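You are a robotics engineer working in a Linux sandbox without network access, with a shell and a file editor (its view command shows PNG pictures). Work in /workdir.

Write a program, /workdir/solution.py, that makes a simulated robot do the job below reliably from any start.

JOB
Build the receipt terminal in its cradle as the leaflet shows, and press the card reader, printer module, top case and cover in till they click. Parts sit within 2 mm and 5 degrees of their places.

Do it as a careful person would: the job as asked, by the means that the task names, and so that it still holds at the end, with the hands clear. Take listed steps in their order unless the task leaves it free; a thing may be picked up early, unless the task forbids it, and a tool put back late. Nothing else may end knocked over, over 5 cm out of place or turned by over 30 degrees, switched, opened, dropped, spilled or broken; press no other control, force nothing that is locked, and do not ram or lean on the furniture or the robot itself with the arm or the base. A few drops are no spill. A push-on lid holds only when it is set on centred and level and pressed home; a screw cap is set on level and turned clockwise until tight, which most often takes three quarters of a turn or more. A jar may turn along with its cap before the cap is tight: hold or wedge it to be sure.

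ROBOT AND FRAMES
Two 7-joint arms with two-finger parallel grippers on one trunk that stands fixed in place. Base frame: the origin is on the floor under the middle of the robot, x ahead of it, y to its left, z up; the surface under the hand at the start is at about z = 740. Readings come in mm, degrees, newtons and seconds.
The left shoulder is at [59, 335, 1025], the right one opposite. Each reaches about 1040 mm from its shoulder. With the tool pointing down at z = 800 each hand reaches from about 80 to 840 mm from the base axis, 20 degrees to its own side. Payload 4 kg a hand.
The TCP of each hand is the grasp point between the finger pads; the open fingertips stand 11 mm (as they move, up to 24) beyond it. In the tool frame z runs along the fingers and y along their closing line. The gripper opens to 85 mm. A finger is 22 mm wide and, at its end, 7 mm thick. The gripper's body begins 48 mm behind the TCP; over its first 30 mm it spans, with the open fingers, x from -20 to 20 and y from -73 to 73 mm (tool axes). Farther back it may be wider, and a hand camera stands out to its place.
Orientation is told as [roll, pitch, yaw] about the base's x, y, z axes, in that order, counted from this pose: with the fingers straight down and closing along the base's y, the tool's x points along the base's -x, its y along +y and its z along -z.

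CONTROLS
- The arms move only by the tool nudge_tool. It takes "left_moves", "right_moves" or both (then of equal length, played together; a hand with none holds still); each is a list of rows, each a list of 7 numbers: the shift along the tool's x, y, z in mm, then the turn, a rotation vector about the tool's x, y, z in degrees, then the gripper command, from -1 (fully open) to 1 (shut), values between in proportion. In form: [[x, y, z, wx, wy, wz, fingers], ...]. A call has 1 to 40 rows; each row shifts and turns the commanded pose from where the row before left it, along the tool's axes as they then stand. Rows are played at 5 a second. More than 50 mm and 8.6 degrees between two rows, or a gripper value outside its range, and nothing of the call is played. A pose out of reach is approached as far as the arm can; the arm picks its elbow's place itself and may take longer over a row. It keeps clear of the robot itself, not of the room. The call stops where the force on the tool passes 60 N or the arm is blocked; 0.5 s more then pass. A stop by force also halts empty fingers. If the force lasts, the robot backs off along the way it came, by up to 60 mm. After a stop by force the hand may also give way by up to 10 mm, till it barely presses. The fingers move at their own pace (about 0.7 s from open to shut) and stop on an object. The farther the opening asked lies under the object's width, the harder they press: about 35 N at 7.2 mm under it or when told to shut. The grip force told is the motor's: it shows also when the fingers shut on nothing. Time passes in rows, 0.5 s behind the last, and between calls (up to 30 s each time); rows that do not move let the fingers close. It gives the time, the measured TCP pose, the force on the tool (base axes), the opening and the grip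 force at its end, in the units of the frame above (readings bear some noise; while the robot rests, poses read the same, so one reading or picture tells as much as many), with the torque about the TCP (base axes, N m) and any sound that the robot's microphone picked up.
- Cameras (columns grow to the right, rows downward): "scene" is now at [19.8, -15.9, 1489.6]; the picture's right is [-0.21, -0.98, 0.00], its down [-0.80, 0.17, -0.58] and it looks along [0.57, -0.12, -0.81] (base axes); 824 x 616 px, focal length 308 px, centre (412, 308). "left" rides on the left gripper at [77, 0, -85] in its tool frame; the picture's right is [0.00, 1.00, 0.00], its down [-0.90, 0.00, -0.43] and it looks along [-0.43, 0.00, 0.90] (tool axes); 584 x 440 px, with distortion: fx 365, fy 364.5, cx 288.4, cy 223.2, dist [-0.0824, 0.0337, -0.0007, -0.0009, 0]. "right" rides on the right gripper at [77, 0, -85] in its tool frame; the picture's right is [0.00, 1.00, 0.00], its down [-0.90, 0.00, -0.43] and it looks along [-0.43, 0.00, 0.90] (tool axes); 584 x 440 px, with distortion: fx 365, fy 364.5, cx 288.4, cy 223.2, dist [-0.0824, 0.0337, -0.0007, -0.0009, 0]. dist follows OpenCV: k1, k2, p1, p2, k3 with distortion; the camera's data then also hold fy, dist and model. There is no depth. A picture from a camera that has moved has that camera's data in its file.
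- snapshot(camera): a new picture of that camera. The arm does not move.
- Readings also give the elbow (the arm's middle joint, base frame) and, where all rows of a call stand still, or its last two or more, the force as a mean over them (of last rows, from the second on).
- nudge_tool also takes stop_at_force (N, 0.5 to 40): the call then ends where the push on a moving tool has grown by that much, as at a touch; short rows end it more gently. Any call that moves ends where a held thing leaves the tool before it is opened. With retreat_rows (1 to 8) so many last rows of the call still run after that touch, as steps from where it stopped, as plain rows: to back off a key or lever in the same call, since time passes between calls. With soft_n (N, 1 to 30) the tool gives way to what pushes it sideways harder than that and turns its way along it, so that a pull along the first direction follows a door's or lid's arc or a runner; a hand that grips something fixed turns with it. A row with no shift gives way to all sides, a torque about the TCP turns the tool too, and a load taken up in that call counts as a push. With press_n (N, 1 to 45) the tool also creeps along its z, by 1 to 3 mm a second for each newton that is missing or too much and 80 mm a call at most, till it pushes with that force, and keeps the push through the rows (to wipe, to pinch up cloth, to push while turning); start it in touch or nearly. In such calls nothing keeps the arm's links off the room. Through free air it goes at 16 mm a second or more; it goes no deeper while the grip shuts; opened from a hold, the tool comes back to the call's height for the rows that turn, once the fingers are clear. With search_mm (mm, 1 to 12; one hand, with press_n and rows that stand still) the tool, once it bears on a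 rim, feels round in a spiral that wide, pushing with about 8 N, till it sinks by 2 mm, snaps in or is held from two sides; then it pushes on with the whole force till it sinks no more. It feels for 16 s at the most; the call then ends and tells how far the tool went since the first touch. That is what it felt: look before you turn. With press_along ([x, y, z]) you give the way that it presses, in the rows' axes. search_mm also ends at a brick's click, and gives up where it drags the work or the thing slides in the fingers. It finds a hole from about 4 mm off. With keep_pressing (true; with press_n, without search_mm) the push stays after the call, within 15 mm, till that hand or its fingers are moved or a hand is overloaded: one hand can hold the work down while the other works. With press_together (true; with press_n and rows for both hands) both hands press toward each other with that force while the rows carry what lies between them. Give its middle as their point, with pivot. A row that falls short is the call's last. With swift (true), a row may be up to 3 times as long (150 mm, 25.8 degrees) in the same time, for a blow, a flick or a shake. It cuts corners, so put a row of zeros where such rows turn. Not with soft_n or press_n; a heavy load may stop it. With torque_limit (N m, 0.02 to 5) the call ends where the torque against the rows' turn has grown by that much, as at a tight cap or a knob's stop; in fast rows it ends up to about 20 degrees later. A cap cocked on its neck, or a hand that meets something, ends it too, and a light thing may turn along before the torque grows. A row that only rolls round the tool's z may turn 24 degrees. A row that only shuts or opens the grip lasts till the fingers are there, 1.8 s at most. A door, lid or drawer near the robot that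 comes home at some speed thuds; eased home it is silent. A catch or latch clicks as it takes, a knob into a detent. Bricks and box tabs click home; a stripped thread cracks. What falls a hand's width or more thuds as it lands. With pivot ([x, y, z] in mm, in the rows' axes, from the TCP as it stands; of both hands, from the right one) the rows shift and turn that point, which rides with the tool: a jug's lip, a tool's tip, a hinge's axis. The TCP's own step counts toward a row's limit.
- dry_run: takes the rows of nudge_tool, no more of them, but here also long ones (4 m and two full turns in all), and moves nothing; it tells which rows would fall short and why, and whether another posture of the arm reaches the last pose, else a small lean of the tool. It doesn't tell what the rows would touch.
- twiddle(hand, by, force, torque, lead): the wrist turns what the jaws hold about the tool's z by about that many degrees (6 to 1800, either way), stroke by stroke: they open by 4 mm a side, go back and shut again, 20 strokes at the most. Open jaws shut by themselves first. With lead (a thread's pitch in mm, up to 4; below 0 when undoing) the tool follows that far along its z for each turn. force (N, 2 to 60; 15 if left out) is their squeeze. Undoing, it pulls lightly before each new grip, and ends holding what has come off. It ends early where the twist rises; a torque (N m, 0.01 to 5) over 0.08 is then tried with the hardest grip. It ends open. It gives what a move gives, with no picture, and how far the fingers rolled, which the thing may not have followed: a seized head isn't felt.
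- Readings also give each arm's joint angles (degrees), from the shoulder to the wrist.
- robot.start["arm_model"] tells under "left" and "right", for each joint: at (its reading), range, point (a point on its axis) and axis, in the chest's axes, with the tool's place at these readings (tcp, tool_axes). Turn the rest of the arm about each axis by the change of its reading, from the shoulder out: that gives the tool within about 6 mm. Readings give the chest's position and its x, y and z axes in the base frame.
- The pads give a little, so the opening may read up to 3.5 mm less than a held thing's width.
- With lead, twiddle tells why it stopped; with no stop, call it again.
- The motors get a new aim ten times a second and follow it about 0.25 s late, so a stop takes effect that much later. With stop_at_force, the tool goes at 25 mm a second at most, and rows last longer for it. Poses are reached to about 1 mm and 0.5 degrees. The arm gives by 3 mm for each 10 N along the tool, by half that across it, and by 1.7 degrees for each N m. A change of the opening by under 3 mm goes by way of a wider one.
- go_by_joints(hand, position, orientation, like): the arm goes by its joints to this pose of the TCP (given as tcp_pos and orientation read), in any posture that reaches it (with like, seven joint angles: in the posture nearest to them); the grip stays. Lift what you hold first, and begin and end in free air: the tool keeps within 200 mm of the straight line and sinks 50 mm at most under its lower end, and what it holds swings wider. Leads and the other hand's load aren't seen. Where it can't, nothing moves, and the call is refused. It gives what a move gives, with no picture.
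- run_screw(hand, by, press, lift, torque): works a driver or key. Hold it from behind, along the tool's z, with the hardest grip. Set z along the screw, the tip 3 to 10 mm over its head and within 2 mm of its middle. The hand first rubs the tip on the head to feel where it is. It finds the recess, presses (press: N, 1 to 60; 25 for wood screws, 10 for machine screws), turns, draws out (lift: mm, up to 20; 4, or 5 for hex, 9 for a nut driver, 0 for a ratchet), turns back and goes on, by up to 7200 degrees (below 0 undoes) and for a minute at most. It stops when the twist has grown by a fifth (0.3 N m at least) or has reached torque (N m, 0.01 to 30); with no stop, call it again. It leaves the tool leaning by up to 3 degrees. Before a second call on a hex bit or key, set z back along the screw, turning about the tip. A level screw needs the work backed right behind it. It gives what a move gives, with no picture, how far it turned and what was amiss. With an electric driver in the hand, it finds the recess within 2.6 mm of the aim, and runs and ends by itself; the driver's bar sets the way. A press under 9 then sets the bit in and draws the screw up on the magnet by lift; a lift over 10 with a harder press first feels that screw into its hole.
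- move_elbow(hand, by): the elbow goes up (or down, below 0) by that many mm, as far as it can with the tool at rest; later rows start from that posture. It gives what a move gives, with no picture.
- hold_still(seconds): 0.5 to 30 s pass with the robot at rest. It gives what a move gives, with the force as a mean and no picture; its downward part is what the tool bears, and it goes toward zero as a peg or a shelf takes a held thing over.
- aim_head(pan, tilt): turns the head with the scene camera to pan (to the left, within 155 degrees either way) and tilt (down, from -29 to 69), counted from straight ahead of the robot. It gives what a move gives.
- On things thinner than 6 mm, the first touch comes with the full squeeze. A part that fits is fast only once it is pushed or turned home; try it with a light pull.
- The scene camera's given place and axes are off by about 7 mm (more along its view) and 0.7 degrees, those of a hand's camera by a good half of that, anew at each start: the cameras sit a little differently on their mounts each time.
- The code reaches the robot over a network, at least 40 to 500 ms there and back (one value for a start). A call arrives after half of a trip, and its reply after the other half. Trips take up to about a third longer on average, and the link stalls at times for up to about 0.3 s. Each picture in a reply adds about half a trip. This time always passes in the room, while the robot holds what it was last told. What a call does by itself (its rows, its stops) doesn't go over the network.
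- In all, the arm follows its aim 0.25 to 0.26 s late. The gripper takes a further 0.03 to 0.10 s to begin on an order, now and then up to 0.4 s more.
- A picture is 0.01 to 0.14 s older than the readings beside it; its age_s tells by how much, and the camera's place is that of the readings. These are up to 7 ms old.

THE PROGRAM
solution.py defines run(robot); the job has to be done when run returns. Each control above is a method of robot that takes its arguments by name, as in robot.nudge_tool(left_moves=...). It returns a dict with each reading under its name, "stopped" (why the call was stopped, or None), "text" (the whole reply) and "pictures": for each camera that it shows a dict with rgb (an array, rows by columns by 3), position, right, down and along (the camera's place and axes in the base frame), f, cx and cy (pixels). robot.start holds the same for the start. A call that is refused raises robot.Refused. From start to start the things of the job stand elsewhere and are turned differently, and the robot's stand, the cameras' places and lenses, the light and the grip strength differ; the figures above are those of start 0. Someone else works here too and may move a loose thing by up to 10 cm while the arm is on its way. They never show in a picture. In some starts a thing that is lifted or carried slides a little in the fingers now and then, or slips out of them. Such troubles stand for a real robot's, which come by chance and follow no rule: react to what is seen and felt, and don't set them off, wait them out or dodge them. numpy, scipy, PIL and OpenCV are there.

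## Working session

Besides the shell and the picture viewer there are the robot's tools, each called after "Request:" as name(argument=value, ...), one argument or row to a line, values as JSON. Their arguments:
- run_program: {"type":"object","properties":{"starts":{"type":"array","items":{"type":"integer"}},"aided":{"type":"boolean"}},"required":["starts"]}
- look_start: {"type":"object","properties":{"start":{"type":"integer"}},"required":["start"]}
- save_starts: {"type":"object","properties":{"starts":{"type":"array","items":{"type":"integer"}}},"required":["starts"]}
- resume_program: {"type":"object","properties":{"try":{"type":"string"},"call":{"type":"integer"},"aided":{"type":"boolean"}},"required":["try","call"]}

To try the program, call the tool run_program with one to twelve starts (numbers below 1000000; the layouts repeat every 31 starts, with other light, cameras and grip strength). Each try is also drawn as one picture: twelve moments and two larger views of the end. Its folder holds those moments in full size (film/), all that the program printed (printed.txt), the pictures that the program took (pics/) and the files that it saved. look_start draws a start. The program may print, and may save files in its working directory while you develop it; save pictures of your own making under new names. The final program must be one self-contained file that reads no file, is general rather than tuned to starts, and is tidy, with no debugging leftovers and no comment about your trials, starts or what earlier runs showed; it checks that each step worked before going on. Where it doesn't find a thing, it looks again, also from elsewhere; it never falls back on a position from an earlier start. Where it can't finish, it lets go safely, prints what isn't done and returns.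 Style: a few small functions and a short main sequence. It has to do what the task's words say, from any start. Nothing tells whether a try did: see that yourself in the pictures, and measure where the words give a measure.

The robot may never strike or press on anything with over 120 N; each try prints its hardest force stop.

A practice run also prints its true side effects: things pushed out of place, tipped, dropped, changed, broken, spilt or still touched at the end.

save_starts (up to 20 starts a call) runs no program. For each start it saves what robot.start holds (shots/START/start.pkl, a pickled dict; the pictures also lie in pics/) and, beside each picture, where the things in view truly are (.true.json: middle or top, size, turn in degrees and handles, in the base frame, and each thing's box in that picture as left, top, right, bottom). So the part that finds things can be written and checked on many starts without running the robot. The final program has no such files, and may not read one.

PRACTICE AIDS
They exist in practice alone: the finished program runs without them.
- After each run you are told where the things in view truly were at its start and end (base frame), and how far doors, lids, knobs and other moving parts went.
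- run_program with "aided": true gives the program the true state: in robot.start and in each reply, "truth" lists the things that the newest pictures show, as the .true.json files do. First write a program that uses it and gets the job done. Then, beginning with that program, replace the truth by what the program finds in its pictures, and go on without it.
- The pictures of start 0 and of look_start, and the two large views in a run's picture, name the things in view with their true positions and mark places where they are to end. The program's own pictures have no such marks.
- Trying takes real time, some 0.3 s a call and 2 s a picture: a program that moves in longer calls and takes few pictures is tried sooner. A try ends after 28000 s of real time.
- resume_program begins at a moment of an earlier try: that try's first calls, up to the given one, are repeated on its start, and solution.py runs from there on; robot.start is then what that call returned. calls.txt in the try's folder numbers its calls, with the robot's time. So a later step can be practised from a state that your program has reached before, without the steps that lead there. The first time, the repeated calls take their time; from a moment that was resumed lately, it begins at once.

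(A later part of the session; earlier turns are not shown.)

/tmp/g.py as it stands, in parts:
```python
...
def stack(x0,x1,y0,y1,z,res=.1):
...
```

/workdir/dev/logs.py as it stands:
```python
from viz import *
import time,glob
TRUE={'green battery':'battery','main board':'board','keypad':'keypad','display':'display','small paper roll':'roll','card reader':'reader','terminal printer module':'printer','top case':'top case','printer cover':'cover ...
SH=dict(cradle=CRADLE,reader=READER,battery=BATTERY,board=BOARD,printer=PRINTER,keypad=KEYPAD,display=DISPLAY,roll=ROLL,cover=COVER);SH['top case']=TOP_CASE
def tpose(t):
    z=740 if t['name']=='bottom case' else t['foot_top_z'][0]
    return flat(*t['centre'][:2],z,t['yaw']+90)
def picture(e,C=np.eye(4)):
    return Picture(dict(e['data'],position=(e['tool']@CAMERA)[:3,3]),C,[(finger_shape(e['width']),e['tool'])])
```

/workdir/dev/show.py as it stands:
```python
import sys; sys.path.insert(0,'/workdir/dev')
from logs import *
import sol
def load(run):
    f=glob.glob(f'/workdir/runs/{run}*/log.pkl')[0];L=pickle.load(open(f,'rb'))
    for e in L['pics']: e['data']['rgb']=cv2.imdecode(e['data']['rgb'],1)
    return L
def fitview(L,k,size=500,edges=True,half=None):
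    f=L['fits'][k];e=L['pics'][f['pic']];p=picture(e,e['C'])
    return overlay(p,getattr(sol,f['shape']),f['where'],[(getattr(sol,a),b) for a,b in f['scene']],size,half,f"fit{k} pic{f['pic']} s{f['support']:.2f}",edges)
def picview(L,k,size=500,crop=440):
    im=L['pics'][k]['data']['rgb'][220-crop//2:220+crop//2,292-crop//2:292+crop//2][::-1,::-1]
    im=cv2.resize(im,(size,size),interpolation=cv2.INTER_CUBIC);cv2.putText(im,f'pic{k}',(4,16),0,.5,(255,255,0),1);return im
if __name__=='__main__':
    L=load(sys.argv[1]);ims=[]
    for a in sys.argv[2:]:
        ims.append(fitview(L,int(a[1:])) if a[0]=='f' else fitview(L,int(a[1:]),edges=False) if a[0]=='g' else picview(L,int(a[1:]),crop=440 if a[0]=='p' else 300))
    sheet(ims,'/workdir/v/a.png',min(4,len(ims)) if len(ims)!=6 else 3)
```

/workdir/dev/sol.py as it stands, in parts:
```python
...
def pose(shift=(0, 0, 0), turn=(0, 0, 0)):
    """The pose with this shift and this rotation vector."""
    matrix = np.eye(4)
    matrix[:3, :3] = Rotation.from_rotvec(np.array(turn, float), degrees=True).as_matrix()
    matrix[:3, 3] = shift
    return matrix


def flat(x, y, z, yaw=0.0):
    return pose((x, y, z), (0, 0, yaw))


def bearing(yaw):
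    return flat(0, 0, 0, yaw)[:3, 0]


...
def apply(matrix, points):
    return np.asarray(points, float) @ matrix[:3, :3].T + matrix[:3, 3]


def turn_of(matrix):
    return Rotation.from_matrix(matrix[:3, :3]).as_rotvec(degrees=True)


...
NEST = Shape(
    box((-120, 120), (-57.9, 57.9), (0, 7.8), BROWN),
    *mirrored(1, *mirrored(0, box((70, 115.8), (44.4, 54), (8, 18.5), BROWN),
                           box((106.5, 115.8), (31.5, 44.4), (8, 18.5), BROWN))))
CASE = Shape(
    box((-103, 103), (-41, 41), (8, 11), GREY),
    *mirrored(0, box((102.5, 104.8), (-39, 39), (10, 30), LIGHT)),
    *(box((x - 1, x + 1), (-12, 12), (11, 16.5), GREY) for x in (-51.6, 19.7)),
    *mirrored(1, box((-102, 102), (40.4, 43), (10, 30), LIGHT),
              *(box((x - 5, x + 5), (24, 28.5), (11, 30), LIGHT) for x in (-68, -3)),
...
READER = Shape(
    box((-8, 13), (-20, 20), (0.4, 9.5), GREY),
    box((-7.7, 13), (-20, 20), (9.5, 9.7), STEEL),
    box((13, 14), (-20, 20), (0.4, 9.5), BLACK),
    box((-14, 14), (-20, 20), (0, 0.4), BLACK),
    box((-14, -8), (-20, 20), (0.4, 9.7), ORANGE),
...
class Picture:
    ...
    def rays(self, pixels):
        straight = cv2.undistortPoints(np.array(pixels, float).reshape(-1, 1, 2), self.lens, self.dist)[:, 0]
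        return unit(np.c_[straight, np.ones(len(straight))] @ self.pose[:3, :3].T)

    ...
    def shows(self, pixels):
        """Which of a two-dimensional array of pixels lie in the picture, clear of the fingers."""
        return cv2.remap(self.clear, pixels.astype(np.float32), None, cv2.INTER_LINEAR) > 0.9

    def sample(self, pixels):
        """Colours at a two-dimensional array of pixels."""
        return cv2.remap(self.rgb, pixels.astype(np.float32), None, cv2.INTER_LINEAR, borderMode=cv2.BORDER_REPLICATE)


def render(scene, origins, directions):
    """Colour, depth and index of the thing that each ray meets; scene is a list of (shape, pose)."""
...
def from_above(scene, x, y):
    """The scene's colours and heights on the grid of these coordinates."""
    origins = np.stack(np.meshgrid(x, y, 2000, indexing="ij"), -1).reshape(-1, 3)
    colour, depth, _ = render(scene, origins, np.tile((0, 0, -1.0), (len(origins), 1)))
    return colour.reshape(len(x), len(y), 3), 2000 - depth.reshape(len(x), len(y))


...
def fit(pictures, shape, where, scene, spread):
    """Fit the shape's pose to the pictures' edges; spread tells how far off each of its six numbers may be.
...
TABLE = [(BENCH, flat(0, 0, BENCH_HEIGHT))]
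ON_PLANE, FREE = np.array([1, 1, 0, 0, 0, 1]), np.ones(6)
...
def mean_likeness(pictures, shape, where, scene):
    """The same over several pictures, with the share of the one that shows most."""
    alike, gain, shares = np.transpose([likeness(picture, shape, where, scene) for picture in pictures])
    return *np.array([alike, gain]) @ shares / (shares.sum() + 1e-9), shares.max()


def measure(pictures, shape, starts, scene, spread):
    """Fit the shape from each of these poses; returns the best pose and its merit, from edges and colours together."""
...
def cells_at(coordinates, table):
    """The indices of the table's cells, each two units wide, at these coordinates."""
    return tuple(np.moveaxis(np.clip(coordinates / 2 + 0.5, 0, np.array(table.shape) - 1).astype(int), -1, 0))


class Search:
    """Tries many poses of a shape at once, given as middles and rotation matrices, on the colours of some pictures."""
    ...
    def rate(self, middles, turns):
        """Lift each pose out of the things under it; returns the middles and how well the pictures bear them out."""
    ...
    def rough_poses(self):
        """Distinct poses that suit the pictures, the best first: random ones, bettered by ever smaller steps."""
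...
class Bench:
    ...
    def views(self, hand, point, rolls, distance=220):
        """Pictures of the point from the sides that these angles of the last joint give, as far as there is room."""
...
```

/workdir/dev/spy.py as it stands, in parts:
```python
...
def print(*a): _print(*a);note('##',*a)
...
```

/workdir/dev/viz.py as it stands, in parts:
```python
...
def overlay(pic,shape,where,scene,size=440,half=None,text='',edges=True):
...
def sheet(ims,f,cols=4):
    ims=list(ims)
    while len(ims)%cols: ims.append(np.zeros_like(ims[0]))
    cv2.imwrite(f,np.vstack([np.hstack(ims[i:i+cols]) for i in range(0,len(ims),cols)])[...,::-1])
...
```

Request:
run_program(
  starts=[74,75,76,77,78,79,80,81,82,83,84,85],
)

```text
start 74: the program ran to its end; ended at 813 s after 381 calls; force stops 0; side effects: none; picture: runs/029_start74/film.png
truly, at the start (base frame, mm): green battery middle [662.0, 258.0, 749.0], turned 131.0 degrees; main board middle [534.0, 121.0, 757.0], turned -89.0 degrees; keypad middle [386.0, -113.0, 746.0], turned 149.0 degrees; display middle [626.0, -399.0, 745.0], turned -6.0 degrees; small paper roll middle [542.0, 235.0, 755.0], turned -82.0 degrees; card reader middle [603.0, 15.0, 745.0], turned -24.0 degrees; terminal printer module middle [698.0, 52.0, 756.0], turned -71.0 degrees; top case middle [488.0, -379.0, 756.0], turned -164.0 degrees; printer cover middle [656.0, -228.0, 757.0], turned -76.0 degrees; bottom case middle [595.0, -90.0, 765.0], turned -90.0 degrees; board rest middle [534.0, 121.0, 747.0], turned -1.0 degrees; roll rest middle [700.0, 180.0, 744.0], turned 0.0 degrees; yellow display cloth middle [815.0, 365.0, 754.0]; terminal leaflet middle [882.0, -57.0, 873.0], turned -91.0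 degrees
truly, at the end (base frame, mm): keypad middle [526.0, -89.0, 782.0], turned -90.0 degrees; display middle [592.0, -89.0, 781.0], turned -90.0 degrees; small paper roll middle [673.0, -89.0, 770.0], turned 90.0 degrees; terminal printer module middle [664.0, -89.0, 767.0], turned -90.0 degrees; top case middle [559.0, -89.0, 786.0], turned -90.0 degrees; printer cover middle [664.0, -89.0, 788.0], turned -90.0 degrees; module nest middle [555.0, -625.0, 750.0], turned -86.0 degrees; board rest middle [534.0, 121.0, 747.0], turned -1.0 degrees; bare printer module middle [678.0, -670.0, 756.0], turned 82.0 degrees; bottom case middle [594.0, -89.0, 765.0], turned -90.0 degrees
The terminal is built.

start 75: the program ran to its end; ended at 586 s after 252 calls; force stops 0; side effects: none; picture: runs/029_start75/film.png
truly, at the start (base frame, mm): green battery middle [487.0, 99.0, 749.0], turned 21.0 degrees; main board middle [618.0, 147.0, 757.0], turned -69.0 degrees; keypad middle [456.0, -15.0, 746.0], turned -124.0 degrees; display middle [618.0, -175.0, 745.0], turned -111.0 degrees; small paper roll middle [841.0, 211.0, 755.0], turned 23.0 degrees; card reader middle [593.0, 247.0, 745.0], turned 70.0 degrees; terminal printer module middle [742.0, 113.0, 756.0], turned 7.0 degrees; top case middle [657.0, -339.0, 756.0], turned 141.0 degrees; printer cover middle [760.0, -172.0, 757.0], turned -81.0 degrees; bottom case middle [645.0, -40.0, 765.0], turned -90.0 degrees; board rest middle [618.0, 147.0, 747.0], turned 19.0 degrees; roll rest middle [750.0, 230.0, 744.0], turned 0.0 degrees
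truly, at the end (base frame, mm): green battery middle [487.0, 99.0, 749.0], turned 21.0 degrees; main board middle [618.0, 147.0, 757.0], turned -69.0 degrees; keypad middle [456.0, -15.0, 746.0], turned -124.0 degrees; display middle [618.0, -175.0, 745.0], turned -111.0 degrees; small paper roll middle [841.0, 211.0, 755.0], turned 23.0 degrees; card reader middle [573.0, -40.0, 759.0], turned -6.0 degrees; terminal printer module middle [742.0, 113.0, 756.0], turned 7.0 degrees; top case middle [657.0, -339.0, 756.0], turned 141.0 degrees; printer cover middle [760.0, -172.0, 757.0], turned -81.0 degrees; module nest middle [605.0, -575.0, 750.0], turned -86.0 degrees; bare printer module middle [728.0, -620.0, 756.0], turned 82.0 degrees
Starting again: the card reader has slipped out.
Stopped: the card reader is not to be seen. Not done: card reader, battery, main board, printer module, keypad, display, top case, paper roll, cover.

start 76: the program ran to its end; ended at 790 s after 407 calls; force stops 0; side effects: none; picture: runs/029_start76/film.png
truly, at the start (base frame, mm): green battery middle [588.0, 350.0, 749.0], turned 121.0 degrees; main board middle [625.0, 243.0, 757.0], turned -81.0 degrees; keypad middle [461.0, 69.0, 746.0], turned -81.0 degrees; display middle [501.0, -140.0, 745.0], turned 73.0 degrees; small paper roll middle [764.0, 209.0, 755.0], turned -6.0 degrees; card reader middle [483.0, 183.0, 745.0], turned -68.0 degrees; terminal printer module middle [669.0, 119.0, 756.0], turned -141.0 degrees; top case middle [514.0, -266.0, 756.0], turned 68.0 degrees; printer cover middle [661.0, -135.0, 757.0], turned -108.0 degrees; bottom case middle [645.0, 10.0, 765.0], turned -90.0 degrees; board rest middle [625.0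, 243.0, 747.0], turned 7.0 degrees; roll rest middle [750.0, 280.0, 744.0], turned 0.0 degrees; terminal leaflet middle [928.0, 32.0, 873.0], turned -90.0 degrees
truly, at the end (base frame, mm): keypad middle [577.0, 10.0, 782.0], turned -90.0 degrees; display middle [642.0, 10.0, 781.0], turned -90.0 degrees; small paper roll middle [723.0, 10.0, 770.0], turned -90.0 degrees; terminal printer module middle [714.0, 10.0, 767.0], turned -90.0 degrees; top case middle [609.0, 10.0, 786.0], turned -90.0 degrees; printer cover middle [714.0, 10.0, 788.0], turned -90.0 degrees; module nest middle [605.0, -525.0, 750.0], turned -86.0 degrees; board rest middle [625.0, 243.0, 747.0], turned 7.0 degrees; bare printer module middle [728.0, -570.0, 756.0], turned 82.0 degrees; roll rest middle [750.0, 280.0, 744.0], turned 0.0 degrees
The terminal is built.

start 77: the program ran to its end; ended at 808 s after 399 calls; force stops 0; side effects: none; picture: runs/029_start77/film.png
truly, at the start (base frame, mm): green battery middle [369.0, -20.0, 749.0], turned -26.0 degrees; main board middle [458.0, 142.0, 757.0], turned -94.0 degrees; keypad middle [535.0, -175.0, 746.0], turned -147.0 degrees; display middle [646.0, 150.0, 745.0], turned 88.0 degrees; small paper roll middle [520.0, 347.0, 755.0], turned -57.0 degrees; card reader middle [529.0, 247.0, 745.0], turned -73.0 degrees; terminal printer module middle [745.0, 186.0, 756.0], turned -95.0 degrees; top case middle [432.0, -314.0, 756.0], turned -123.0 degrees; printer cover middle [678.0, -125.0, 757.0], turned -159.0 degrees; bottom case middle [595.0, 10.0, 765.0], turned -90.0 degrees; roll rest middle [700.0, 280.0, 744.0], turned 0.0 degrees; module nest middle [555.0, -525.0, 750.0], turned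 -86.0 degrees; pink display cloth middle [845.0, -310.0, 759.0]
truly, at the end (base frame, mm): keypad middle [527.0, 11.0, 782.0], turned -90.0 degrees; display middle [592.0, 11.0, 781.0], turned 90.0 degrees; small paper roll middle [673.0, 11.0, 770.0], turned -90.0 degrees; terminal printer module middle [664.0, 11.0, 767.0], turned -90.0 degrees; top case middle [559.0, 11.0, 786.0], turned -90.0 degrees; printer cover middle [665.0, 11.0, 788.0], turned -90.0 degrees; module nest middle [555.0, -525.0, 750.0], turned -86.0 degrees; bare printer module middle [678.0, -570.0, 756.0], turned 82.0 degrees; board rest middle [458.0, 142.0, 747.0], turned -6.0 degrees; roll rest middle [700.0, 280.0, 744.0], turned 0.0 degrees
The terminal is built.

start 78: the program ran to its end; ended at 828 s after 467 calls; force stops 0; side effects: none; picture: runs/029_start78/film.png
truly, at the start (base frame, mm): green battery middle [713.0, 69.0, 749.0], turned -103.0 degrees; main board middle [517.0, 116.0, 757.0], turned -58.0 degrees; keypad middle [388.0, -137.0, 746.0], turned -172.0 degrees; display middle [581.0, -171.0, 745.0], turned -141.0 degrees; small paper roll middle [682.0, 130.0, 755.0], turned 6.0 degrees; card reader middle [637.0, 192.0, 745.0], turned 117.0 degrees; terminal printer module middle [804.0, 235.0, 756.0], turned 74.0 degrees; top case middle [662.0, -322.0, 756.0], turned 118.0 degrees; printer cover middle [695.0, -171.0, 757.0], turned -79.0 degrees; bottom case middle [595.0, -40.0, 765.0], turned -90.0 degrees; roll rest middle [700.0, 230.0, 744.0], turned 0.0 degrees
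truly, at the end (base frame, mm): keypad middle [527.0, -41.0, 782.0], turned -90.0 degrees; display middle [592.0, -41.0, 781.0], turned 90.0 degrees; small paper roll middle [672.0, -41.0, 770.0], turned 90.0 degrees; terminal printer module middle [664.0, -41.0, 767.0], turned -90.0 degrees; top case middle [559.0, -40.0, 786.0], turned -90.0 degrees; printer cover middle [664.0, -41.0, 788.0], turned -90.0 degrees; module nest middle [555.0, -575.0, 750.0], turned -86.0 degrees; bare printer module middle [678.0, -620.0, 756.0], turned 82.0 degrees; board rest middle [517.0, 116.0, 747.0], turned 30.0 degrees; roll rest middle [700.0, 230.0, 744.0], turned 0.0 degrees
Starting again: the keypad is not in the fingers.
The terminal is built.

start 79: the program ran to its end; ended at 1028 s after 440 calls; force stops 0; side effects: none; picture: runs/029_start79/film.png
truly, at the start (base frame, mm): green battery middle [590.0, -210.0, 749.0], turned -23.0 degrees; main board middle [543.0, 149.0, 757.0], turned -95.0 degrees; keypad middle [400.0, 44.0, 746.0], turned -102.0 degrees; display middle [473.0, -262.0, 745.0], turned 68.0 degrees; small paper roll middle [408.0, -37.0, 755.0], turned -5.0 degrees; card reader middle [706.0, 275.0, 745.0], turned -141.0 degrees; terminal printer module middle [721.0, 84.0, 756.0], turned 134.0 degrees; top case middle [637.0, -407.0, 756.0], turned 152.0 degrees; printer cover middle [678.0, -251.0, 757.0], turned -99.0 degrees; board rest middle [543.0, 149.0, 747.0], turned -7.0 degrees; bottom case middle [595.0, -90.0, 765.0], turned -90.0 degrees; roll rest middle [700.0, 180.0, 744.0], turned 0.0 degrees
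truly, at the end (base frame, mm): main board middle [559.0, -89.0, 773.0], turned -90.0 degrees; keypad middle [526.0, -89.0, 782.0], turned -89.0 degrees; display middle [591.0, -89.0, 781.0], turned -90.0 degrees; small paper roll middle [672.0, -89.0, 770.0], turned 90.0 degrees; terminal printer module middle [664.0, -89.0, 767.0], turned -90.0 degrees; top case middle [559.0, -89.0, 786.0], turned -90.0 degrees; printer cover middle [664.0, -89.0, 788.0], turned -90.0 degrees; module nest middle [555.0, -625.0, 750.0], turned -86.0 degrees; board rest middle [543.0, 149.0, 747.0], turned -7.0 degrees; bare printer module middle [678.0, -670.0, 756.0], turned 82.0 degrees; bottom case middle [594.0, -89.0, 765.0], turned -90.0 degrees
Starting again: the battery is not in the fingers.
The terminal is built.

start 80: the program ran to its end; ended at 625 s after 360 calls; force stops 0; side effects: none; picture: runs/029_start80/film.png
truly, at the start (base frame, mm): green battery middle [529.0, 94.0, 749.0], turned 123.0 degrees; main board middle [565.0, 175.0, 757.0], turned -88.0 degrees; keypad middle [422.0, -166.0, 746.0], turned -39.0 degrees; display middle [558.0, -186.0, 745.0], turned -131.0 degrees; small paper roll middle [530.0, 308.0, 755.0], turned -147.0 degrees; card reader middle [368.0, -38.0, 745.0], turned 74.0 degrees; terminal printer module middle [718.0, 140.0, 756.0], turned -157.0 degrees; top case middle [511.0, -345.0, 756.0], turned -79.0 degrees; printer cover middle [683.0, -269.0, 757.0], turned 120.0 degrees; board rest middle [565.0, 175.0, 747.0], turned 0.0 degrees; roll rest middle [700.0, 230.0, 744.0], turned 0.0 degrees; bottom case middle [595.0, -40.0, 765.0], turned -90.0 degrees; yellow display cloth middle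 [815.0, 415.0, 754.0]
truly, at the end (base frame, mm): keypad middle [527.0, -39.0, 782.0], turned -90.0 degrees; display middle [591.0, -39.0, 781.0], turned -90.0 degrees; small paper roll middle [672.0, -40.0, 770.0], turned 90.0 degrees; terminal printer module middle [664.0, -39.0, 767.0], turned -90.0 degrees; top case middle [559.0, -39.0, 786.0], turned -90.0 degrees; printer cover middle [664.0, -39.0, 788.0], turned -90.0 degrees; module nest middle [555.0, -575.0, 750.0], turned -86.0 degrees; board rest middle [565.0, 175.0, 747.0], turned 0.0 degrees; bare printer module middle [678.0, -620.0, 756.0], turned 82.0 degrees; roll rest middle [700.0, 230.0, 744.0], turned 0.0 degrees
The terminal is built.

start 81: the program ran to its end; ended at 795 s after 401 calls; force stops 0; side effects: none; picture: runs/029_start81/film.png
truly, at the start (base frame, mm): green battery middle [621.0, 35.0, 749.0], turned 89.0 degrees; main board middle [615.0, 138.0, 757.0], turned -89.0 degrees; keypad middle [509.0, -231.0, 746.0], turned 32.0 degrees; display middle [640.0, -230.0, 745.0], turned -50.0 degrees; small paper roll middle [706.0, 134.0, 755.0], turned -61.0 degrees; card reader middle [562.0, 228.0, 745.0], turned -85.0 degrees; terminal printer module middle [778.0, 54.0, 756.0], turned -93.0 degrees; top case middle [480.0, -382.0, 756.0], turned 64.0 degrees; printer cover middle [647.0, -368.0, 757.0], turned -120.0 degrees; bottom case middle [645.0, -90.0, 765.0], turned -90.0 degrees; module nest middle [605.0, -625.0, 750.0], turned -86.0 degrees
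truly, at the end (base frame, mm): keypad middle [577.0, -89.0, 782.0], turned -90.0 degrees; display middle [641.0, -89.0, 781.0], turned 90.0 degrees; small paper roll middle [723.0, -90.0, 770.0], turned -90.0 degrees; terminal printer module middle [714.0, -89.0, 767.0], turned -90.0 degrees; top case middle [609.0, -89.0, 786.0], turned -90.0 degrees; printer cover middle [714.0, -89.0, 788.0], turned -90.0 degrees; module nest middle [605.0, -625.0, 750.0], turned -86.0 degrees; board rest middle [616.0, 138.0, 747.0], turned -1.0 degrees
Starting again: the card reader is not in the fingers.
The terminal is built.

start 82: the program ran to its end; ended at 743 s after 447 calls; force stops 0; side effects: none; picture: runs/029_start82/film.png
truly, at the start (base frame, mm): green battery middle [597.0, 308.0, 749.0], turned -73.0 degrees; main board middle [581.0, 133.0, 757.0], turned -73.0 degrees; keypad middle [569.0, -129.0, 746.0], turned 173.0 degrees; display middle [709.0, -132.0, 745.0], turned -100.0 degrees; small paper roll middle [696.0, 356.0, 755.0], turned 36.0 degrees; card reader middle [531.0, -16.0, 745.0], turned 99.0 degrees; terminal printer module middle [708.0, 215.0, 756.0], turned 171.0 degrees; top case middle [631.0, -305.0, 756.0], turned -79.0 degrees; printer cover middle [806.0, -156.0, 757.0], turned -79.0 degrees; bottom case middle [695.0, 10.0, 765.0], turned -90.0 degrees; board rest middle [581.0, 133.0, 747.0], turned 15.0 degrees
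truly, at the end (base frame, mm): keypad middle [627.0, 11.0, 782.0], turned -90.0 degrees; display middle [692.0, 11.0, 781.0], turned -90.0 degrees; small paper roll middle [774.0, 12.0, 770.0], turned 90.0 degrees; terminal printer module middle [765.0, 11.0, 767.0], turned -90.0 degrees; top case middle [660.0, 11.0, 786.0], turned -90.0 degrees; printer cover middle [765.0, 11.0, 788.0], turned -90.0 degrees; module nest middle [655.0, -525.0, 750.0], turned -86.0 degrees; board rest middle [581.0, 133.0, 747.0], turned 15.0 degrees
Starting again: the battery is not where it was.
The terminal is built.

start 83: the program ran to its end; ended at 776 s after 463 calls; force stops 0; side effects: none; picture: runs/029_start83/film.png
truly, at the start (base frame, mm): green battery middle [634.0, 87.0, 749.0], turned -68.0 degrees; main board middle [618.0, 208.0, 757.0], turned -117.0 degrees; keypad middle [438.0, -58.0, 746.0], turned 174.0 degrees; display middle [549.0, -170.0, 745.0], turned -62.0 degrees; small paper roll middle [451.0, 24.0, 755.0], turned 61.0 degrees; card reader middle [758.0, 323.0, 745.0], turned -21.0 degrees; terminal printer module middle [768.0, 119.0, 756.0], turned 146.0 degrees; top case middle [585.0, -303.0, 756.0], turned 83.0 degrees; printer cover middle [767.0, -162.0, 757.0], turned -88.0 degrees; bottom case middle [645.0, -40.0, 765.0], turned -90.0 degrees; board rest middle [618.0, 208.0, 747.0], turned -29.0 degrees
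truly, at the end (base frame, mm): keypad middle [578.0, -40.0, 782.0], turned -90.0 degrees; display middle [643.0, -39.0, 781.0], turned -90.0 degrees; small paper roll middle [723.0, -40.0, 770.0], turned 90.0 degrees; top case middle [610.0, -40.0, 786.0], turned -90.0 degrees; printer cover middle [715.0, -40.0, 788.0], turned -90.0 degrees; module nest middle [605.0, -575.0, 750.0], turned -86.0 degrees; board rest middle [618.0, 208.0, 747.0], turned -29.0 degrees; bare printer module middle [728.0, -620.0, 756.0], turned 82.0 degrees
The terminal is built.

start 84: the program ran to its end; ended at 736 s after 403 calls; force stops 0; side effects: none; picture: runs/029_start84/film.png
truly, at the start (base frame, mm): green battery middle [684.0, 41.0, 749.0], turned 160.0 degrees; main board middle [565.0, 64.0, 757.0], turned -125.0 degrees; keypad middle [431.0, -206.0, 746.0], turned 174.0 degrees; display middle [665.0, -225.0, 745.0], turned -93.0 degrees; small paper roll middle [702.0, 241.0, 755.0], turned -59.0 degrees; card reader middle [575.0, -290.0, 745.0], turned 77.0 degrees; terminal printer module middle [582.0, 245.0, 756.0], turned 167.0 degrees; top case middle [667.0, -411.0, 756.0], turned -167.0 degrees; printer cover middle [763.0, -246.0, 757.0], turned -170.0 degrees; board rest middle [565.0, 64.0, 747.0], turned -37.0 degrees; bottom case middle [645.0, -90.0, 765.0], turned -90.0 degrees; roll rest middle [750.0, 180.0, 744.0], turned 0.0 degrees
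truly, at the end (base frame, mm): keypad middle [576.0, -89.0, 782.0], turned -90.0 degrees; display middle [642.0, -90.0, 781.0], turned -90.0 degrees; top case middle [609.0, -89.0, 786.0], turned -90.0 degrees; printer cover middle [714.0, -90.0, 788.0], turned -90.0 degrees; module nest middle [605.0, -625.0, 750.0], turned -86.0 degrees
The terminal is built.

start 85: the program ran to its end; ended at 766 s after 407 calls; force stops 0; side effects: none; picture: runs/029_start85/film.png
truly, at the start (base frame, mm): green battery middle [809.0, 197.0, 749.0], turned -102.0 degrees; main board middle [565.0, 137.0, 757.0], turned -97.0 degrees; keypad middle [528.0, -214.0, 746.0], turned -35.0 degrees; display middle [395.0, -11.0, 745.0], turned -148.0 degrees; small paper roll middle [496.0, 47.0, 755.0], turned 58.0 degrees; card reader middle [709.0, 267.0, 745.0], turned -155.0 degrees; terminal printer module middle [691.0, 65.0, 756.0], turned 13.0 degrees; top case middle [515.0, -356.0, 756.0], turned 132.0 degrees; printer cover middle [701.0, -213.0, 757.0], turned 90.0 degrees; board rest middle [565.0, 137.0, 747.0], turned -9.0 degrees; bottom case middle [595.0, -90.0, 765.0], turned -90.0 degrees; roll rest middle [700.0, 180.0, 744.0], turned 0.0 degrees
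truly, at the end (base frame, mm): keypad middle [527.0, -89.0, 782.0], turned -90.0 degrees; display middle [592.0, -90.0, 781.0], turned 90.0 degrees; small paper roll middle [673.0, -91.0, 770.0], turned 90.0 degrees; terminal printer module middle [664.0, -90.0, 767.0], turned -90.0 degrees; top case middle [559.0, -90.0, 786.0], turned -90.0 degrees; printer cover middle [664.0, -90.0, 788.0], turned -90.0 degrees; module nest middle [555.0, -625.0, 750.0], turned -86.0 degrees; board rest middle [565.0, 137.0, 747.0], turned -9.0 degrees; bare printer module middle [678.0, -670.0, 756.0], turned 82.0 degrees; bottom case middle [595.0, -90.0, 765.0], turned -90.0 degrees
The terminal is built.
```

```bash
cd /workdir; bash dev/sum.sh 029_start75 | cut -c1-700; grep -n "pic \|^close\|^askew\|^spotted\|^level\|##\|askewno" runs/029_start75/trace.txt | grep -v "  fit" | sed -n '28,110p' | cut -c1-110
```

```text
== 029_start75

card l3 
  ## Starting again: the card reader has slipped out. #0p24 ASKEW(555.5,-36.2,765.4,175.8,0.3,-34.1 m0.52) lv-0.0
  close card reader [750.8 225.63 740. 0. 0. 0.13] 0.5 #1p36 ASKEW(837.9,359.1,748.1,22.3,11.2,17.4 m0.3) lv0.25 #2p40 ASKEW(576.4,-42.1,760.3,-6.7,-165.3,10.2 m0.38) lv0.0
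  spotted card reader [942.8 361.92 740. 0. 0. -3.72] 0.55 #3p52 ASKEW(893.5,367.7,761.9,-34.4,-2.6,103.2 m0.27) lv0.17 #4p56 ASKEW(801.4,-210.3,792.5,-100.7,62.5,77.3 m0.63) lv-0.0 #5p60 ASKEW(880.3,-289.3,756.2,-21.9,-4.4,43.7 m0.21) lv0.11
  spotted card reader [582.71 -516.05 740. 0. 0. 93.74] 0.51
  ## Stopped: the card reader is not to be seen. Not done: card reader, battery, main board, printer module, keypad, display, top case, paper roll, cover.
59:spotted cover [ 759.27 -170.84  740.      0.      0.      9.21] 0.94
60:spotted printer module [743.17 112.58 740.     0.     0.    96.55] 0.85
62:72 pic 20 left [607.8 235.3 859.2] F [0.5, -0.06, 0.01]
64:75 pic 21 left [579.2 239.6 858. ] F [-0.14, -0.03, 0.28]
68:close card reader [592.68 246.66 740.     0.     0.   159.76] 0.91
69:## plan card reader left 3 Grip [0.  0.  3.5] 0 [ 0. -0.  0.] [ 0. -0.  0.] seat
71:78 pic 22 left [591.6 245.5 831.5] F [-0.29, 0.03, -0.25]
77:84 pic 23 left [592.8 246.6 767.6] F [-0.15, 0.07, -0.11]
83:## Starting again: the card reader has slipped out.
87:94 pic 24 right [576.1 -24.6 859.1] F [-0.21, -0.13, 0.17]
89:97 pic 25 right [551.3 -39.5 858. ] F [-0.14, 0.2, 0.08]
93:close card reader [567.65 -39.88 740.     0.     0.     0.1 ] 0.0
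95:100 pic 26 right [548.5   4.8 921.7] F [-0.15, 0.08, 0.11]
97:103 pic 27 right [586.6 -84.4 922. ] F [-0.3, 0.05, -0.04]
98:   askewno 0 pics 24
99:askew card reader [555.48 -36.25 765.41 175.79   0.27 -34.1 ] 0.52
102:level [553.67 -36.34 740.     0.     0.    -0.01] -0.0
105:107 pic 28 left [ 419.5  339.5 1004.7] F [-0.01, -0.31, -0.02]
108:111 pic 29 left [ 649.1  330.7 1003.8] F [0.01, 0.03, -0.17]
110:114 pic 30 left [ 648.9  109.6 1002.7] F [0.07, -0.23, -0.03]
112:117 pic 31 left [ 421.3  109.3 1004.2] F [-0.06, -0.15, 0.11]
115:121 pic 32 right [ 421.5 -339.1 1006.9] F [-0.09, 0.09, 0.09]
117:124 pic 33 right [ 648.2 -329.7 1005.3] F [0.15, -0.21, 0.26]
119:127 pic 34 right [ 650.3 -111.  1004.2] F [0.35, 0.27, 0.02]
121:130 pic 35 right [ 421.2 -109.2 1003.8] F [-0.12, 0.31, 0.03]
122:spotted card reader [748.84 235.05 740.     0.     0.   179.86] 0.7
126:135 pic 36 left [758.2 225.7 858.6] F [-0.12, -0.13, -0.02]
128:138 pic 37 left [731.9 227.7 858. ] F [0.39, 0.01, 0.45]
132:close card reader [750.8  225.63 740.     0.     0.     0.13] 0.5
134:141 pic 38 left [727.4 190.1 921.1] F [0.03, -0.11, -0.16]
136:144 pic 39 left [743.7 283.6 921. ] F [-0.04, 0.07, -0.16]
137:   askewno 1 pics 36
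138:askew card reader [837.93 359.13 748.07  22.34  11.2   17.37] 0.3
141:level [841.74 357.33 740.     0.     0.    15.05] 0.25
144:148 pic 40 right [599.  -24.6 859.7] F [0.04, -0.1, 0.04]
146:151 pic 41 right [572.9 -39.3 857.5] F [-0.23, -0.01, -0.07]
150:close card reader [589.7  -39.74 740.     0.     0.     0.06] 0.0
152:154 pic 42 right [570.5   3.7 921.9] F [0.11, -0.17, -0.11]
154:157 pic 43 right [608.5 -83.1 922. ] F [-0.06, 0.13, 0.1]
155:   askewno 2 pics 40
156:askew card reader [ 576.42  -42.1   760.34   -6.66 -165.34   10.23] 0.38
159:level [575.2  -42.64 740.     0.     0.   174.44] 0.0
162:161 pic 44 left [ 419.7  339.4 1005.1] F [0.25, -0.06, -0.05]
164:164 pic 45 left [ 649.5  328.8 1004.4] F [-0.2, -0.18, -0.13]
166:167 pic 46 left [ 650.9  111.5 1006.4] F [-0.19, 0.13, 0.15]
168:170 pic 47 left [ 421.6  109.  1004.1] F [-0.12, 0.11, -0.14]
172:175 pic 48 right [ 419.7 -339.9 1006.1] F [-0.24, -0.04, 0.17]
174:178 pic 49 right [ 650.9 -329.9 1005.2] F [-0.07, 0.08, -0.06]
177:182 pic 50 right [ 649.8 -110.3 1006. ] F [0.26, -0.22, 0.05]
179:185 pic 51 right [ 417.9 -109.2 1006.6] F [0.14, 0.04, -0.11]
180:spotted card reader [942.8  361.92 740.     0.     0.    -3.72] 0.55
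183:189 pic 52 left [899.2 353.2 849.3] F [0.01, 0.09, 0.18]
185:192 pic 53 left [883.2 348.8 843.1] F [-0.14, -0.03, 0.01]
189:close card reader [943.16 362.78 740.     0.     0.    -7.04] 0.33
191:195 pic 54 left [867.7 313.1 903.7] F [0.05, -0.06, -0.16]
193:198 pic 55 left [866.1 406.4 905.1] F [0.02, 0.06, 0.04]
194:   askewno 3 pics 52
195:askew card reader [893.54 367.71 761.94 -34.42  -2.61 103.17] 0.27
198:level [892.54 370.13 740.     0.     0.    98.51] 0.17
201:202 pic 56 right [701.5 -30.5 858.1] F [0.08, 0.0, 0.12]
203:205 pic 57 right [682.5 -38.1 859.5] F [0.15, -0.13, 0.12]
207:close card reader [699.7  -39.61 740.     0.     0.     0.06] 0.0
209:208 pic 58 right [666.4  -2.3 920.9] F [-0.06, -0.15, -0.04]
211:211 pic 59 right [707.8 -87.9 921.2] F [-0.03, -0.56, 0.05]
212:   askewno 4 pics 56
213:askew card reader [ 801.44 -210.33  792.49 -100.67   62.51   77.28] 0.63
216:level [ 793.76 -210.28  740.      0.      0.    -61.27] -0.0
218:214 pic 60 right [ 790.1 -202.   858.8] F [0.03, -0.27, 0.14]
220:217 pic 61 right [ 772.7 -198.9  857.4] F [-0.06, 0.0, -0.3]
224:close card reader [ 801.88 -201.32  740.      0.      0.    111.07] -0.0
226:220 pic 62 right [ 759.5 -165.4  918.3] F [-0.27, 0.41, 0.02]
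228:223 pic 63 right [ 774.8 -259.   918.9] F [-0.04, 0.02, -0.23]
229:   askewno 5 pics 60
230:askew card reader [ 880.33 -289.27  756.21  -21.95   -4.39   43.66] 0.21
233:level [ 877.54 -290.31  740.      0.      0.     45.54] 0.11
236:227 pic 64 left [ 418.3  340.6 1006.5] F [-0.12, 0.01, -0.23]
238:230 pic 65 left [ 649.3  329.5 1005.2] F [-0.17, 0.38, 0.1]
240:233 pic 66 left [ 651.3  110.6 1004.8] F [0.14, 0.08, -0.12]
242:236 pic 67 left [ 421.8  109.3 1005.4] F [-0.13, -0.1, 0.25]
245:240 pic 68 right [ 421.6 -339.4 1004.6] F [0.07, 0.02, 0.27]
247:243 pic 69 right [ 650.9 -330.2 1004.9] F [-0.12, -0.01, 0.09]
249:246 pic 70 right [ 647.6 -107.4 1004.4] F [0.14, 0.17, 0.05]
251:249 pic 71 right [ 421.4 -111.6 1006.5] F [0.27, 0.28, 0.2]
```

```bash
cd /workdir; python dev/show.py 029_start75 q24 q25 q26 q27; cat dev/t_askew.py
```

```text
import sys,os; os.environ['OMP_NUM_THREADS']='1';os.environ['OPENBLAS_NUM_THREADS']='1';sys.path.insert(0,'/workdir/dev');sys.path.insert(0,'/tmp')
from show import *
from multiprocessing import Pool
cv2.setNumThreads(1)
C=pickle.load(open('/workdir/dev/askew_cases.pkl','rb'))
if os.environ.get('SHADE'): sol.SHADE=float(os.environ['SHADE'])
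def one(c):
    f=c['f'];scene=[(getattr(sol,a),b) for a,b in f['scene']];sh=getattr(sol,f['shape'])
    scene=[s for s in scene if s[0] not in(LEAFLET,WALL)]+[(LEAFLET,scene[1][1]),(WALL,scene[1][1])]
    P=[picture(e,e['C']) for e in c['es']];t=time.time()
    W,m=detect_askew(P,sh,scene,lambda w:True)
    txt=f"{c['name']} {f['shape'][:5]} vis{c['vis']} {time.time()-t:.0f}s m {m:.2f} d {np.linalg.norm(apply(W,sh.middle)-c['t']):.1f} up {W[2,:3].round(2)}"
    return txt,overlay(P[1],sh,W,scene,200,None,c['name'],True)
sel=[c for c in C if (len(sys.argv)<2 and c['name'] not in('14.6:6','14.6:7') or c['name'] in sys.argv[1:])];ims=[]
for txt,im in Pool(2).imap(one,sel): print(txt,flush=True);ims.append(im)
sheet(ims,'/workdir/v/a.png',8)
```

View /workdir/v/a.png

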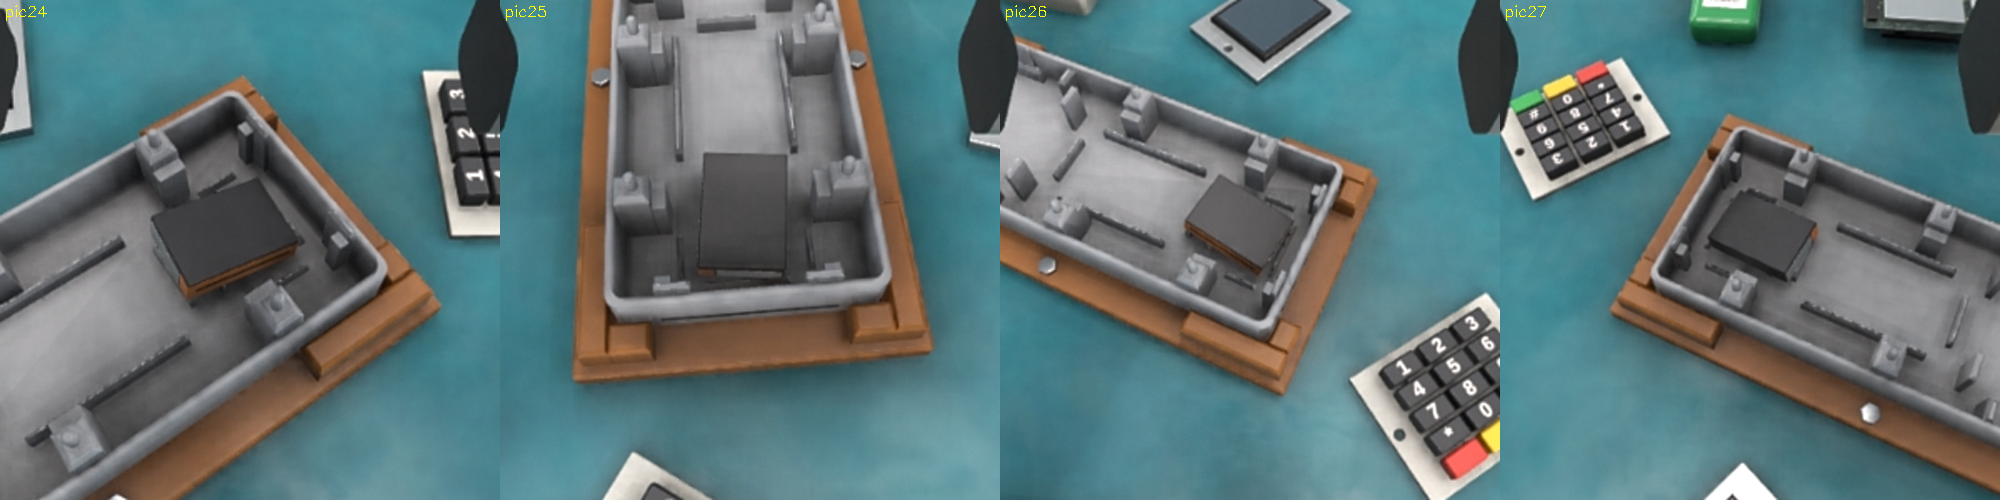

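```bash
cd /workdir; cat > /tmp/d.py <<'E'
import sys; sys.path.insert(0,'/workdir/dev')
from show import *
from sol import *
np.set_printoptions(suppress=True,precision=2,linewidth=200)
L=load('029_start75')
def six(T): return np.r_[T[:3,3],turn_of(T)].round(2)
ims=[]
for k in (0,2):
    a=L['askew'][k];P=[picture(L['pics'][i],L['pics'][i]['C']) for i in a['pics']];sc=[(getattr(sol,n),b) for n,b in a['scene']]
    S=Search(P,READER,sc)
    st=[flat(573,-40,759,y)@pose(turn=(180,0,0))@pose(-READER.middle) for y in (84,-96)]
    for s in st:
        W,m=measure(P,READER,[s],sc,(3,3,3,7,7,7));print('true',apply(W,READER.middle),W[2,:3],m,fit(P,READER,W,sc,FREE)[1],mean_likeness(P,READER,W,sc),S.rate(apply(W,READER.middle)[None],W[None,:3,:3]))
        ims.append(overlay(P[0],READER,W,sc,400,None,'true',True))
    for W in S.rough_poses()[:8]: print(apply(W,READER.middle),W[2,:3],W[:3,0],S.rate(apply(W,READER.middle)[None],W[None,:3,:3])[1])
    if k==0:
        p,cl,d=S.views[0];ims.append(cv2.resize(np.clip(128+40*np.stack([cl[3],cl[4],cl[0]],-1),0,255).astype(np.uint8)[35:185,71:221][::-1,::-1],(400,400)))
sheet(ims,'/workdir/v/a.png',5)
E
python /tmp/d.py
```

```text
true [573.31 -40.32 759.24] [ 0.05  0.16 -0.99] 0.5033051514095004 0.7337662337662337 (np.float64(0.33154536775406585), np.float64(0.23100244248098764), np.float64(1.0)) (array([[573.31, -40.32, 759.24]]), array([150.69]))
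true [573.32 -40.21 759.06] [-0.01 -0.16 -0.99] 0.612135132140795 0.7861635220125787 (np.float64(0.4961239843320313), np.float64(0.39341006418168056), np.float64(1.0)) (array([[573.32, -40.21, 759.06]]), array([202.6]))
[559.37 -38.42 762.62] [ 0.59  0.08 -0.8 ] [-0.81 -0.    0.59] [987.56]
[557.75 -36.39 759.38] [ 0.04 -0.1  -0.99] [ 1.   -0.06  0.04] [936.12]
[560.07 -36.26 760.94] [ 0.19  0.22 -0.96] [-0.98  0.1   0.19] [866.62]
[558.4  -34.85 759.64] [ 0.23 -0.11 -0.97] [0.95 0.22 0.23] [832.3]
[557.05 -38.74 760.5 ] [ 0.19  0.2  -0.96] [0.98 0.04 0.19] [819.54]
[562.58 -35.48 760.84] [ 0.39  0.1  -0.92] [ 0.81 -0.44  0.39] [784.75]
[558.93 -37.62 760.93] [ 0.17 -0.15 -0.97] [-0.99 -0.01  0.17] [779.12]
[557.93 -40.86 762.13] [ 0.49 -0.1  -0.87] [-0.86 -0.16  0.49] [778.79]
true [573.38 -40.41 759.48] [ 0.05  0.15 -0.99] 0.49576482459301197 0.7749287749287749 (np.float64(0.3079399055962805), np.float64(0.17685165251840534), np.float64(1.0)) (array([[573.38, -40.41, 759.48]]), array([248.23]))
true [573.36 -40.33 759.26] [-0.01 -0.15 -0.99] 0.6087460863903311 0.7791495198902606 (np.float64(0.49256066593134706), np.float64(0.3611555247596028), np.float64(1.0)) (array([[573.36, -40.33, 759.26]]), array([197.12]))
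[564.75 -41.44 761.41] [ 0.37 -0.12 -0.92] [0.04 0.93 0.37] [699.44]
[563.78 -42.16 761.76] [ 0.54  0.02 -0.84] [0.33 0.77 0.54] [679.07]
[565.27 -33.8  762.42] [ 0.53  0.07 -0.84] [-0.03 -0.85  0.53] [618.96]
[564.59 -47.2  765.81] [ 0.75 -0.16 -0.65] [0.27 0.61 0.75] [618.32]
[563.73 -42.1  762.51] [ 0.21 -0.04 -0.98] [ 0.05 -0.98  0.21] [616.31]
[566.32 -32.91 764.81] [ 0.65  0.25 -0.72] [ 0.41 -0.64  0.65] [613.89]
[568.55 -39.86 759.83] [ 0.3  -0.08 -0.95] [-0.91  0.28  0.3 ] [596.41]
[565.66 -33.17 761.82] [ 0.38  0.19 -0.91] [ 0.5  -0.78  0.38] [576.07]
```

View /workdir/v/a.png

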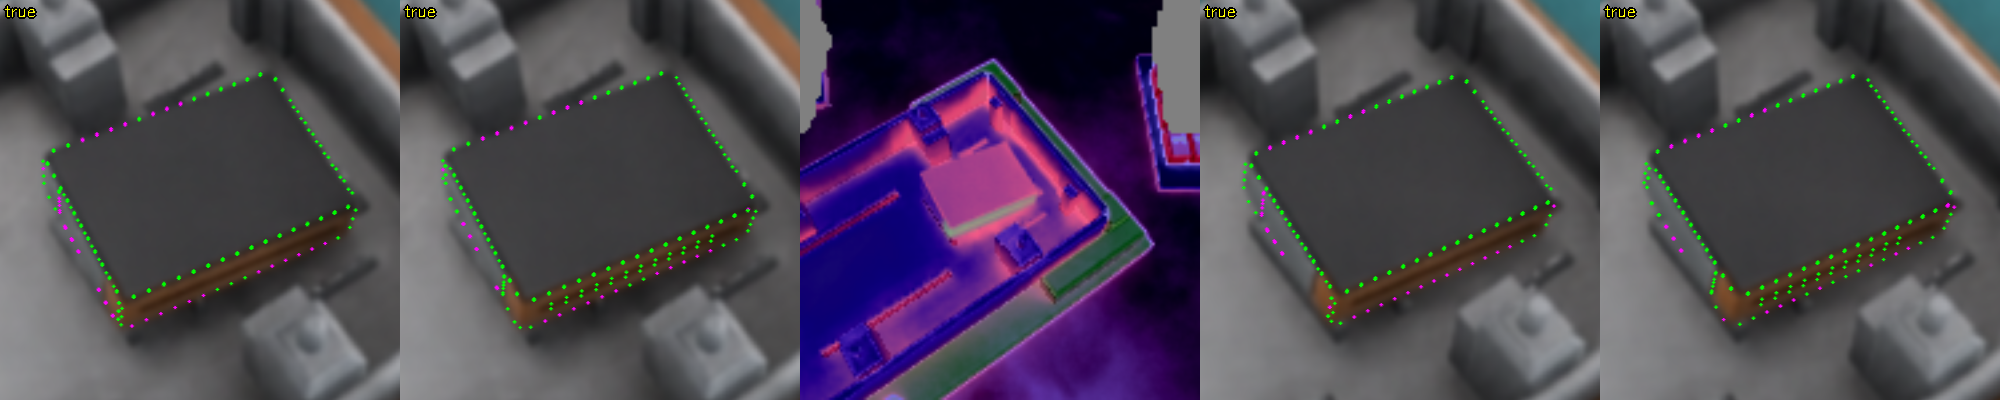

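```bash
cd /workdir; cat > /tmp/e.py <<'E'
import sys; sys.path.insert(0,'/workdir/dev')
from show import *
from sol import *
np.set_printoptions(suppress=True,precision=2,linewidth=200)
ims=[];rows=[]
for run in ('029_start75','029_start80','029_start83','029_start78'):
    L=load(run);cr=[b for a,b in L['fits'][-1]['scene'] if a=='NEST'][0];sc=TABLE+[(NEST,cr),(CASE,cr)];C={e['side']:e['C'] for e in L['pics']}
    corner=cr[:2,3]-240;H=from_above(sc,*(corner[:,None]+np.arange(0,480,2)))[1]
    for i in (9,11):
        e=L['pics'][i];p=picture(e,C[e['side']])
        pixels=np.stack(np.meshgrid(*(np.arange(0,s,2) for s in p.rgb.shape[1::-1])),-1);r=p.rays(pixels)
        drawn,depth,idx=render(sc,p.pose[:3,3],r);X=p.pose[:3,3]+r*depth[:,None];seen=p.sample(pixels).reshape(-1,3)
        seen=seen*np.median(drawn.sum(1)/(seen.sum(1)+1))
        ok=(idx==2)&p.shows(pixels).ravel();y=np.log((seen.mean(1)+30)/(drawn.mean(1)+30))
        out=[]
        for rad in (6,10,16,24):
            o=0
            for a in range(0,360,45):
                for rr in (rad/2,rad):
                    o=o+np.clip((H[cells_at((X+rr*bearing(a))[:,:2]-corner,H)]-X[:,2])/rr,0,1)/16
            A=np.c_[np.ones(ok.sum()),o[ok]];c=np.linalg.lstsq(A,y[ok],rcond=None)[0];out+=[*c,np.std(y[ok]-A@c)]
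            if rad==16: ao=o
        for s in (3,6):
            o=np.clip(cv2.GaussianBlur(H,(0,0),s)[cells_at(X[:,:2]-corner,H)]-X[:,2],0,30)
            A=np.c_[np.ones(ok.sum()),o[ok]];c=np.linalg.lstsq(A,y[ok],rcond=None)[0];out+=[*c,np.std(y[ok]-A@c)]
        print(np.array([y[ok].mean(),y[ok].std()]),np.array(out))
        if i==9 and len(ims)<6: ims+=[cv2.resize(a.reshape(220,292,3).clip(0,255).astype(np.uint8),(584,440)) for a in (seen,drawn,drawn*(1.1-0.9*ao[:,None]))]
sheet(ims,'/workdir/v/a.png',3)
E
python /tmp/e.py
```

```text
[-0.01  0.22] [ 0.06 -0.9   0.2   0.06 -1.01  0.2   0.05 -0.94  0.21  0.03 -0.55  0.22  0.04 -0.07  0.2   0.01 -0.01  0.22]
[-0.14  0.24] [-0.04 -1.07  0.21 -0.05 -1.1   0.22 -0.06 -1.02  0.23 -0.1  -0.63  0.24 -0.08 -0.07  0.22 -0.13 -0.01  0.24]
[-0.02  0.23] [ 0.05 -0.91  0.21  0.04 -0.97  0.21  0.04 -0.96  0.22  0.02 -0.63  0.23  0.03 -0.07  0.21 -0.01 -0.01  0.23]
[-0.15  0.24] [-0.05 -1.09  0.2  -0.06 -1.11  0.21 -0.07 -1.    0.22 -0.11 -0.63  0.23 -0.09 -0.07  0.22 -0.14 -0.01  0.24]
[0.03 0.24] [ 0.09 -0.85  0.22  0.09 -0.85  0.23  0.09 -0.79  0.23  0.05 -0.36  0.24  0.07 -0.06  0.23  0.03  0.01  0.24]
[-0.17  0.24] [-0.08 -1.01  0.21 -0.09 -0.95  0.22 -0.11 -0.79  0.23 -0.14 -0.39  0.24 -0.12 -0.06  0.22 -0.18  0.01  0.24]
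[-0.02  0.23] [ 0.05 -0.87  0.21  0.05 -0.97  0.21  0.05 -0.97  0.22  0.02 -0.68  0.23  0.03 -0.07  0.22 -0.   -0.02  0.23]
[-0.12  0.24] [-0.02 -1.16  0.2  -0.03 -1.22  0.21 -0.03 -1.18  0.22 -0.07 -0.81  0.24 -0.05 -0.08  0.22 -0.09 -0.03  0.24]
```

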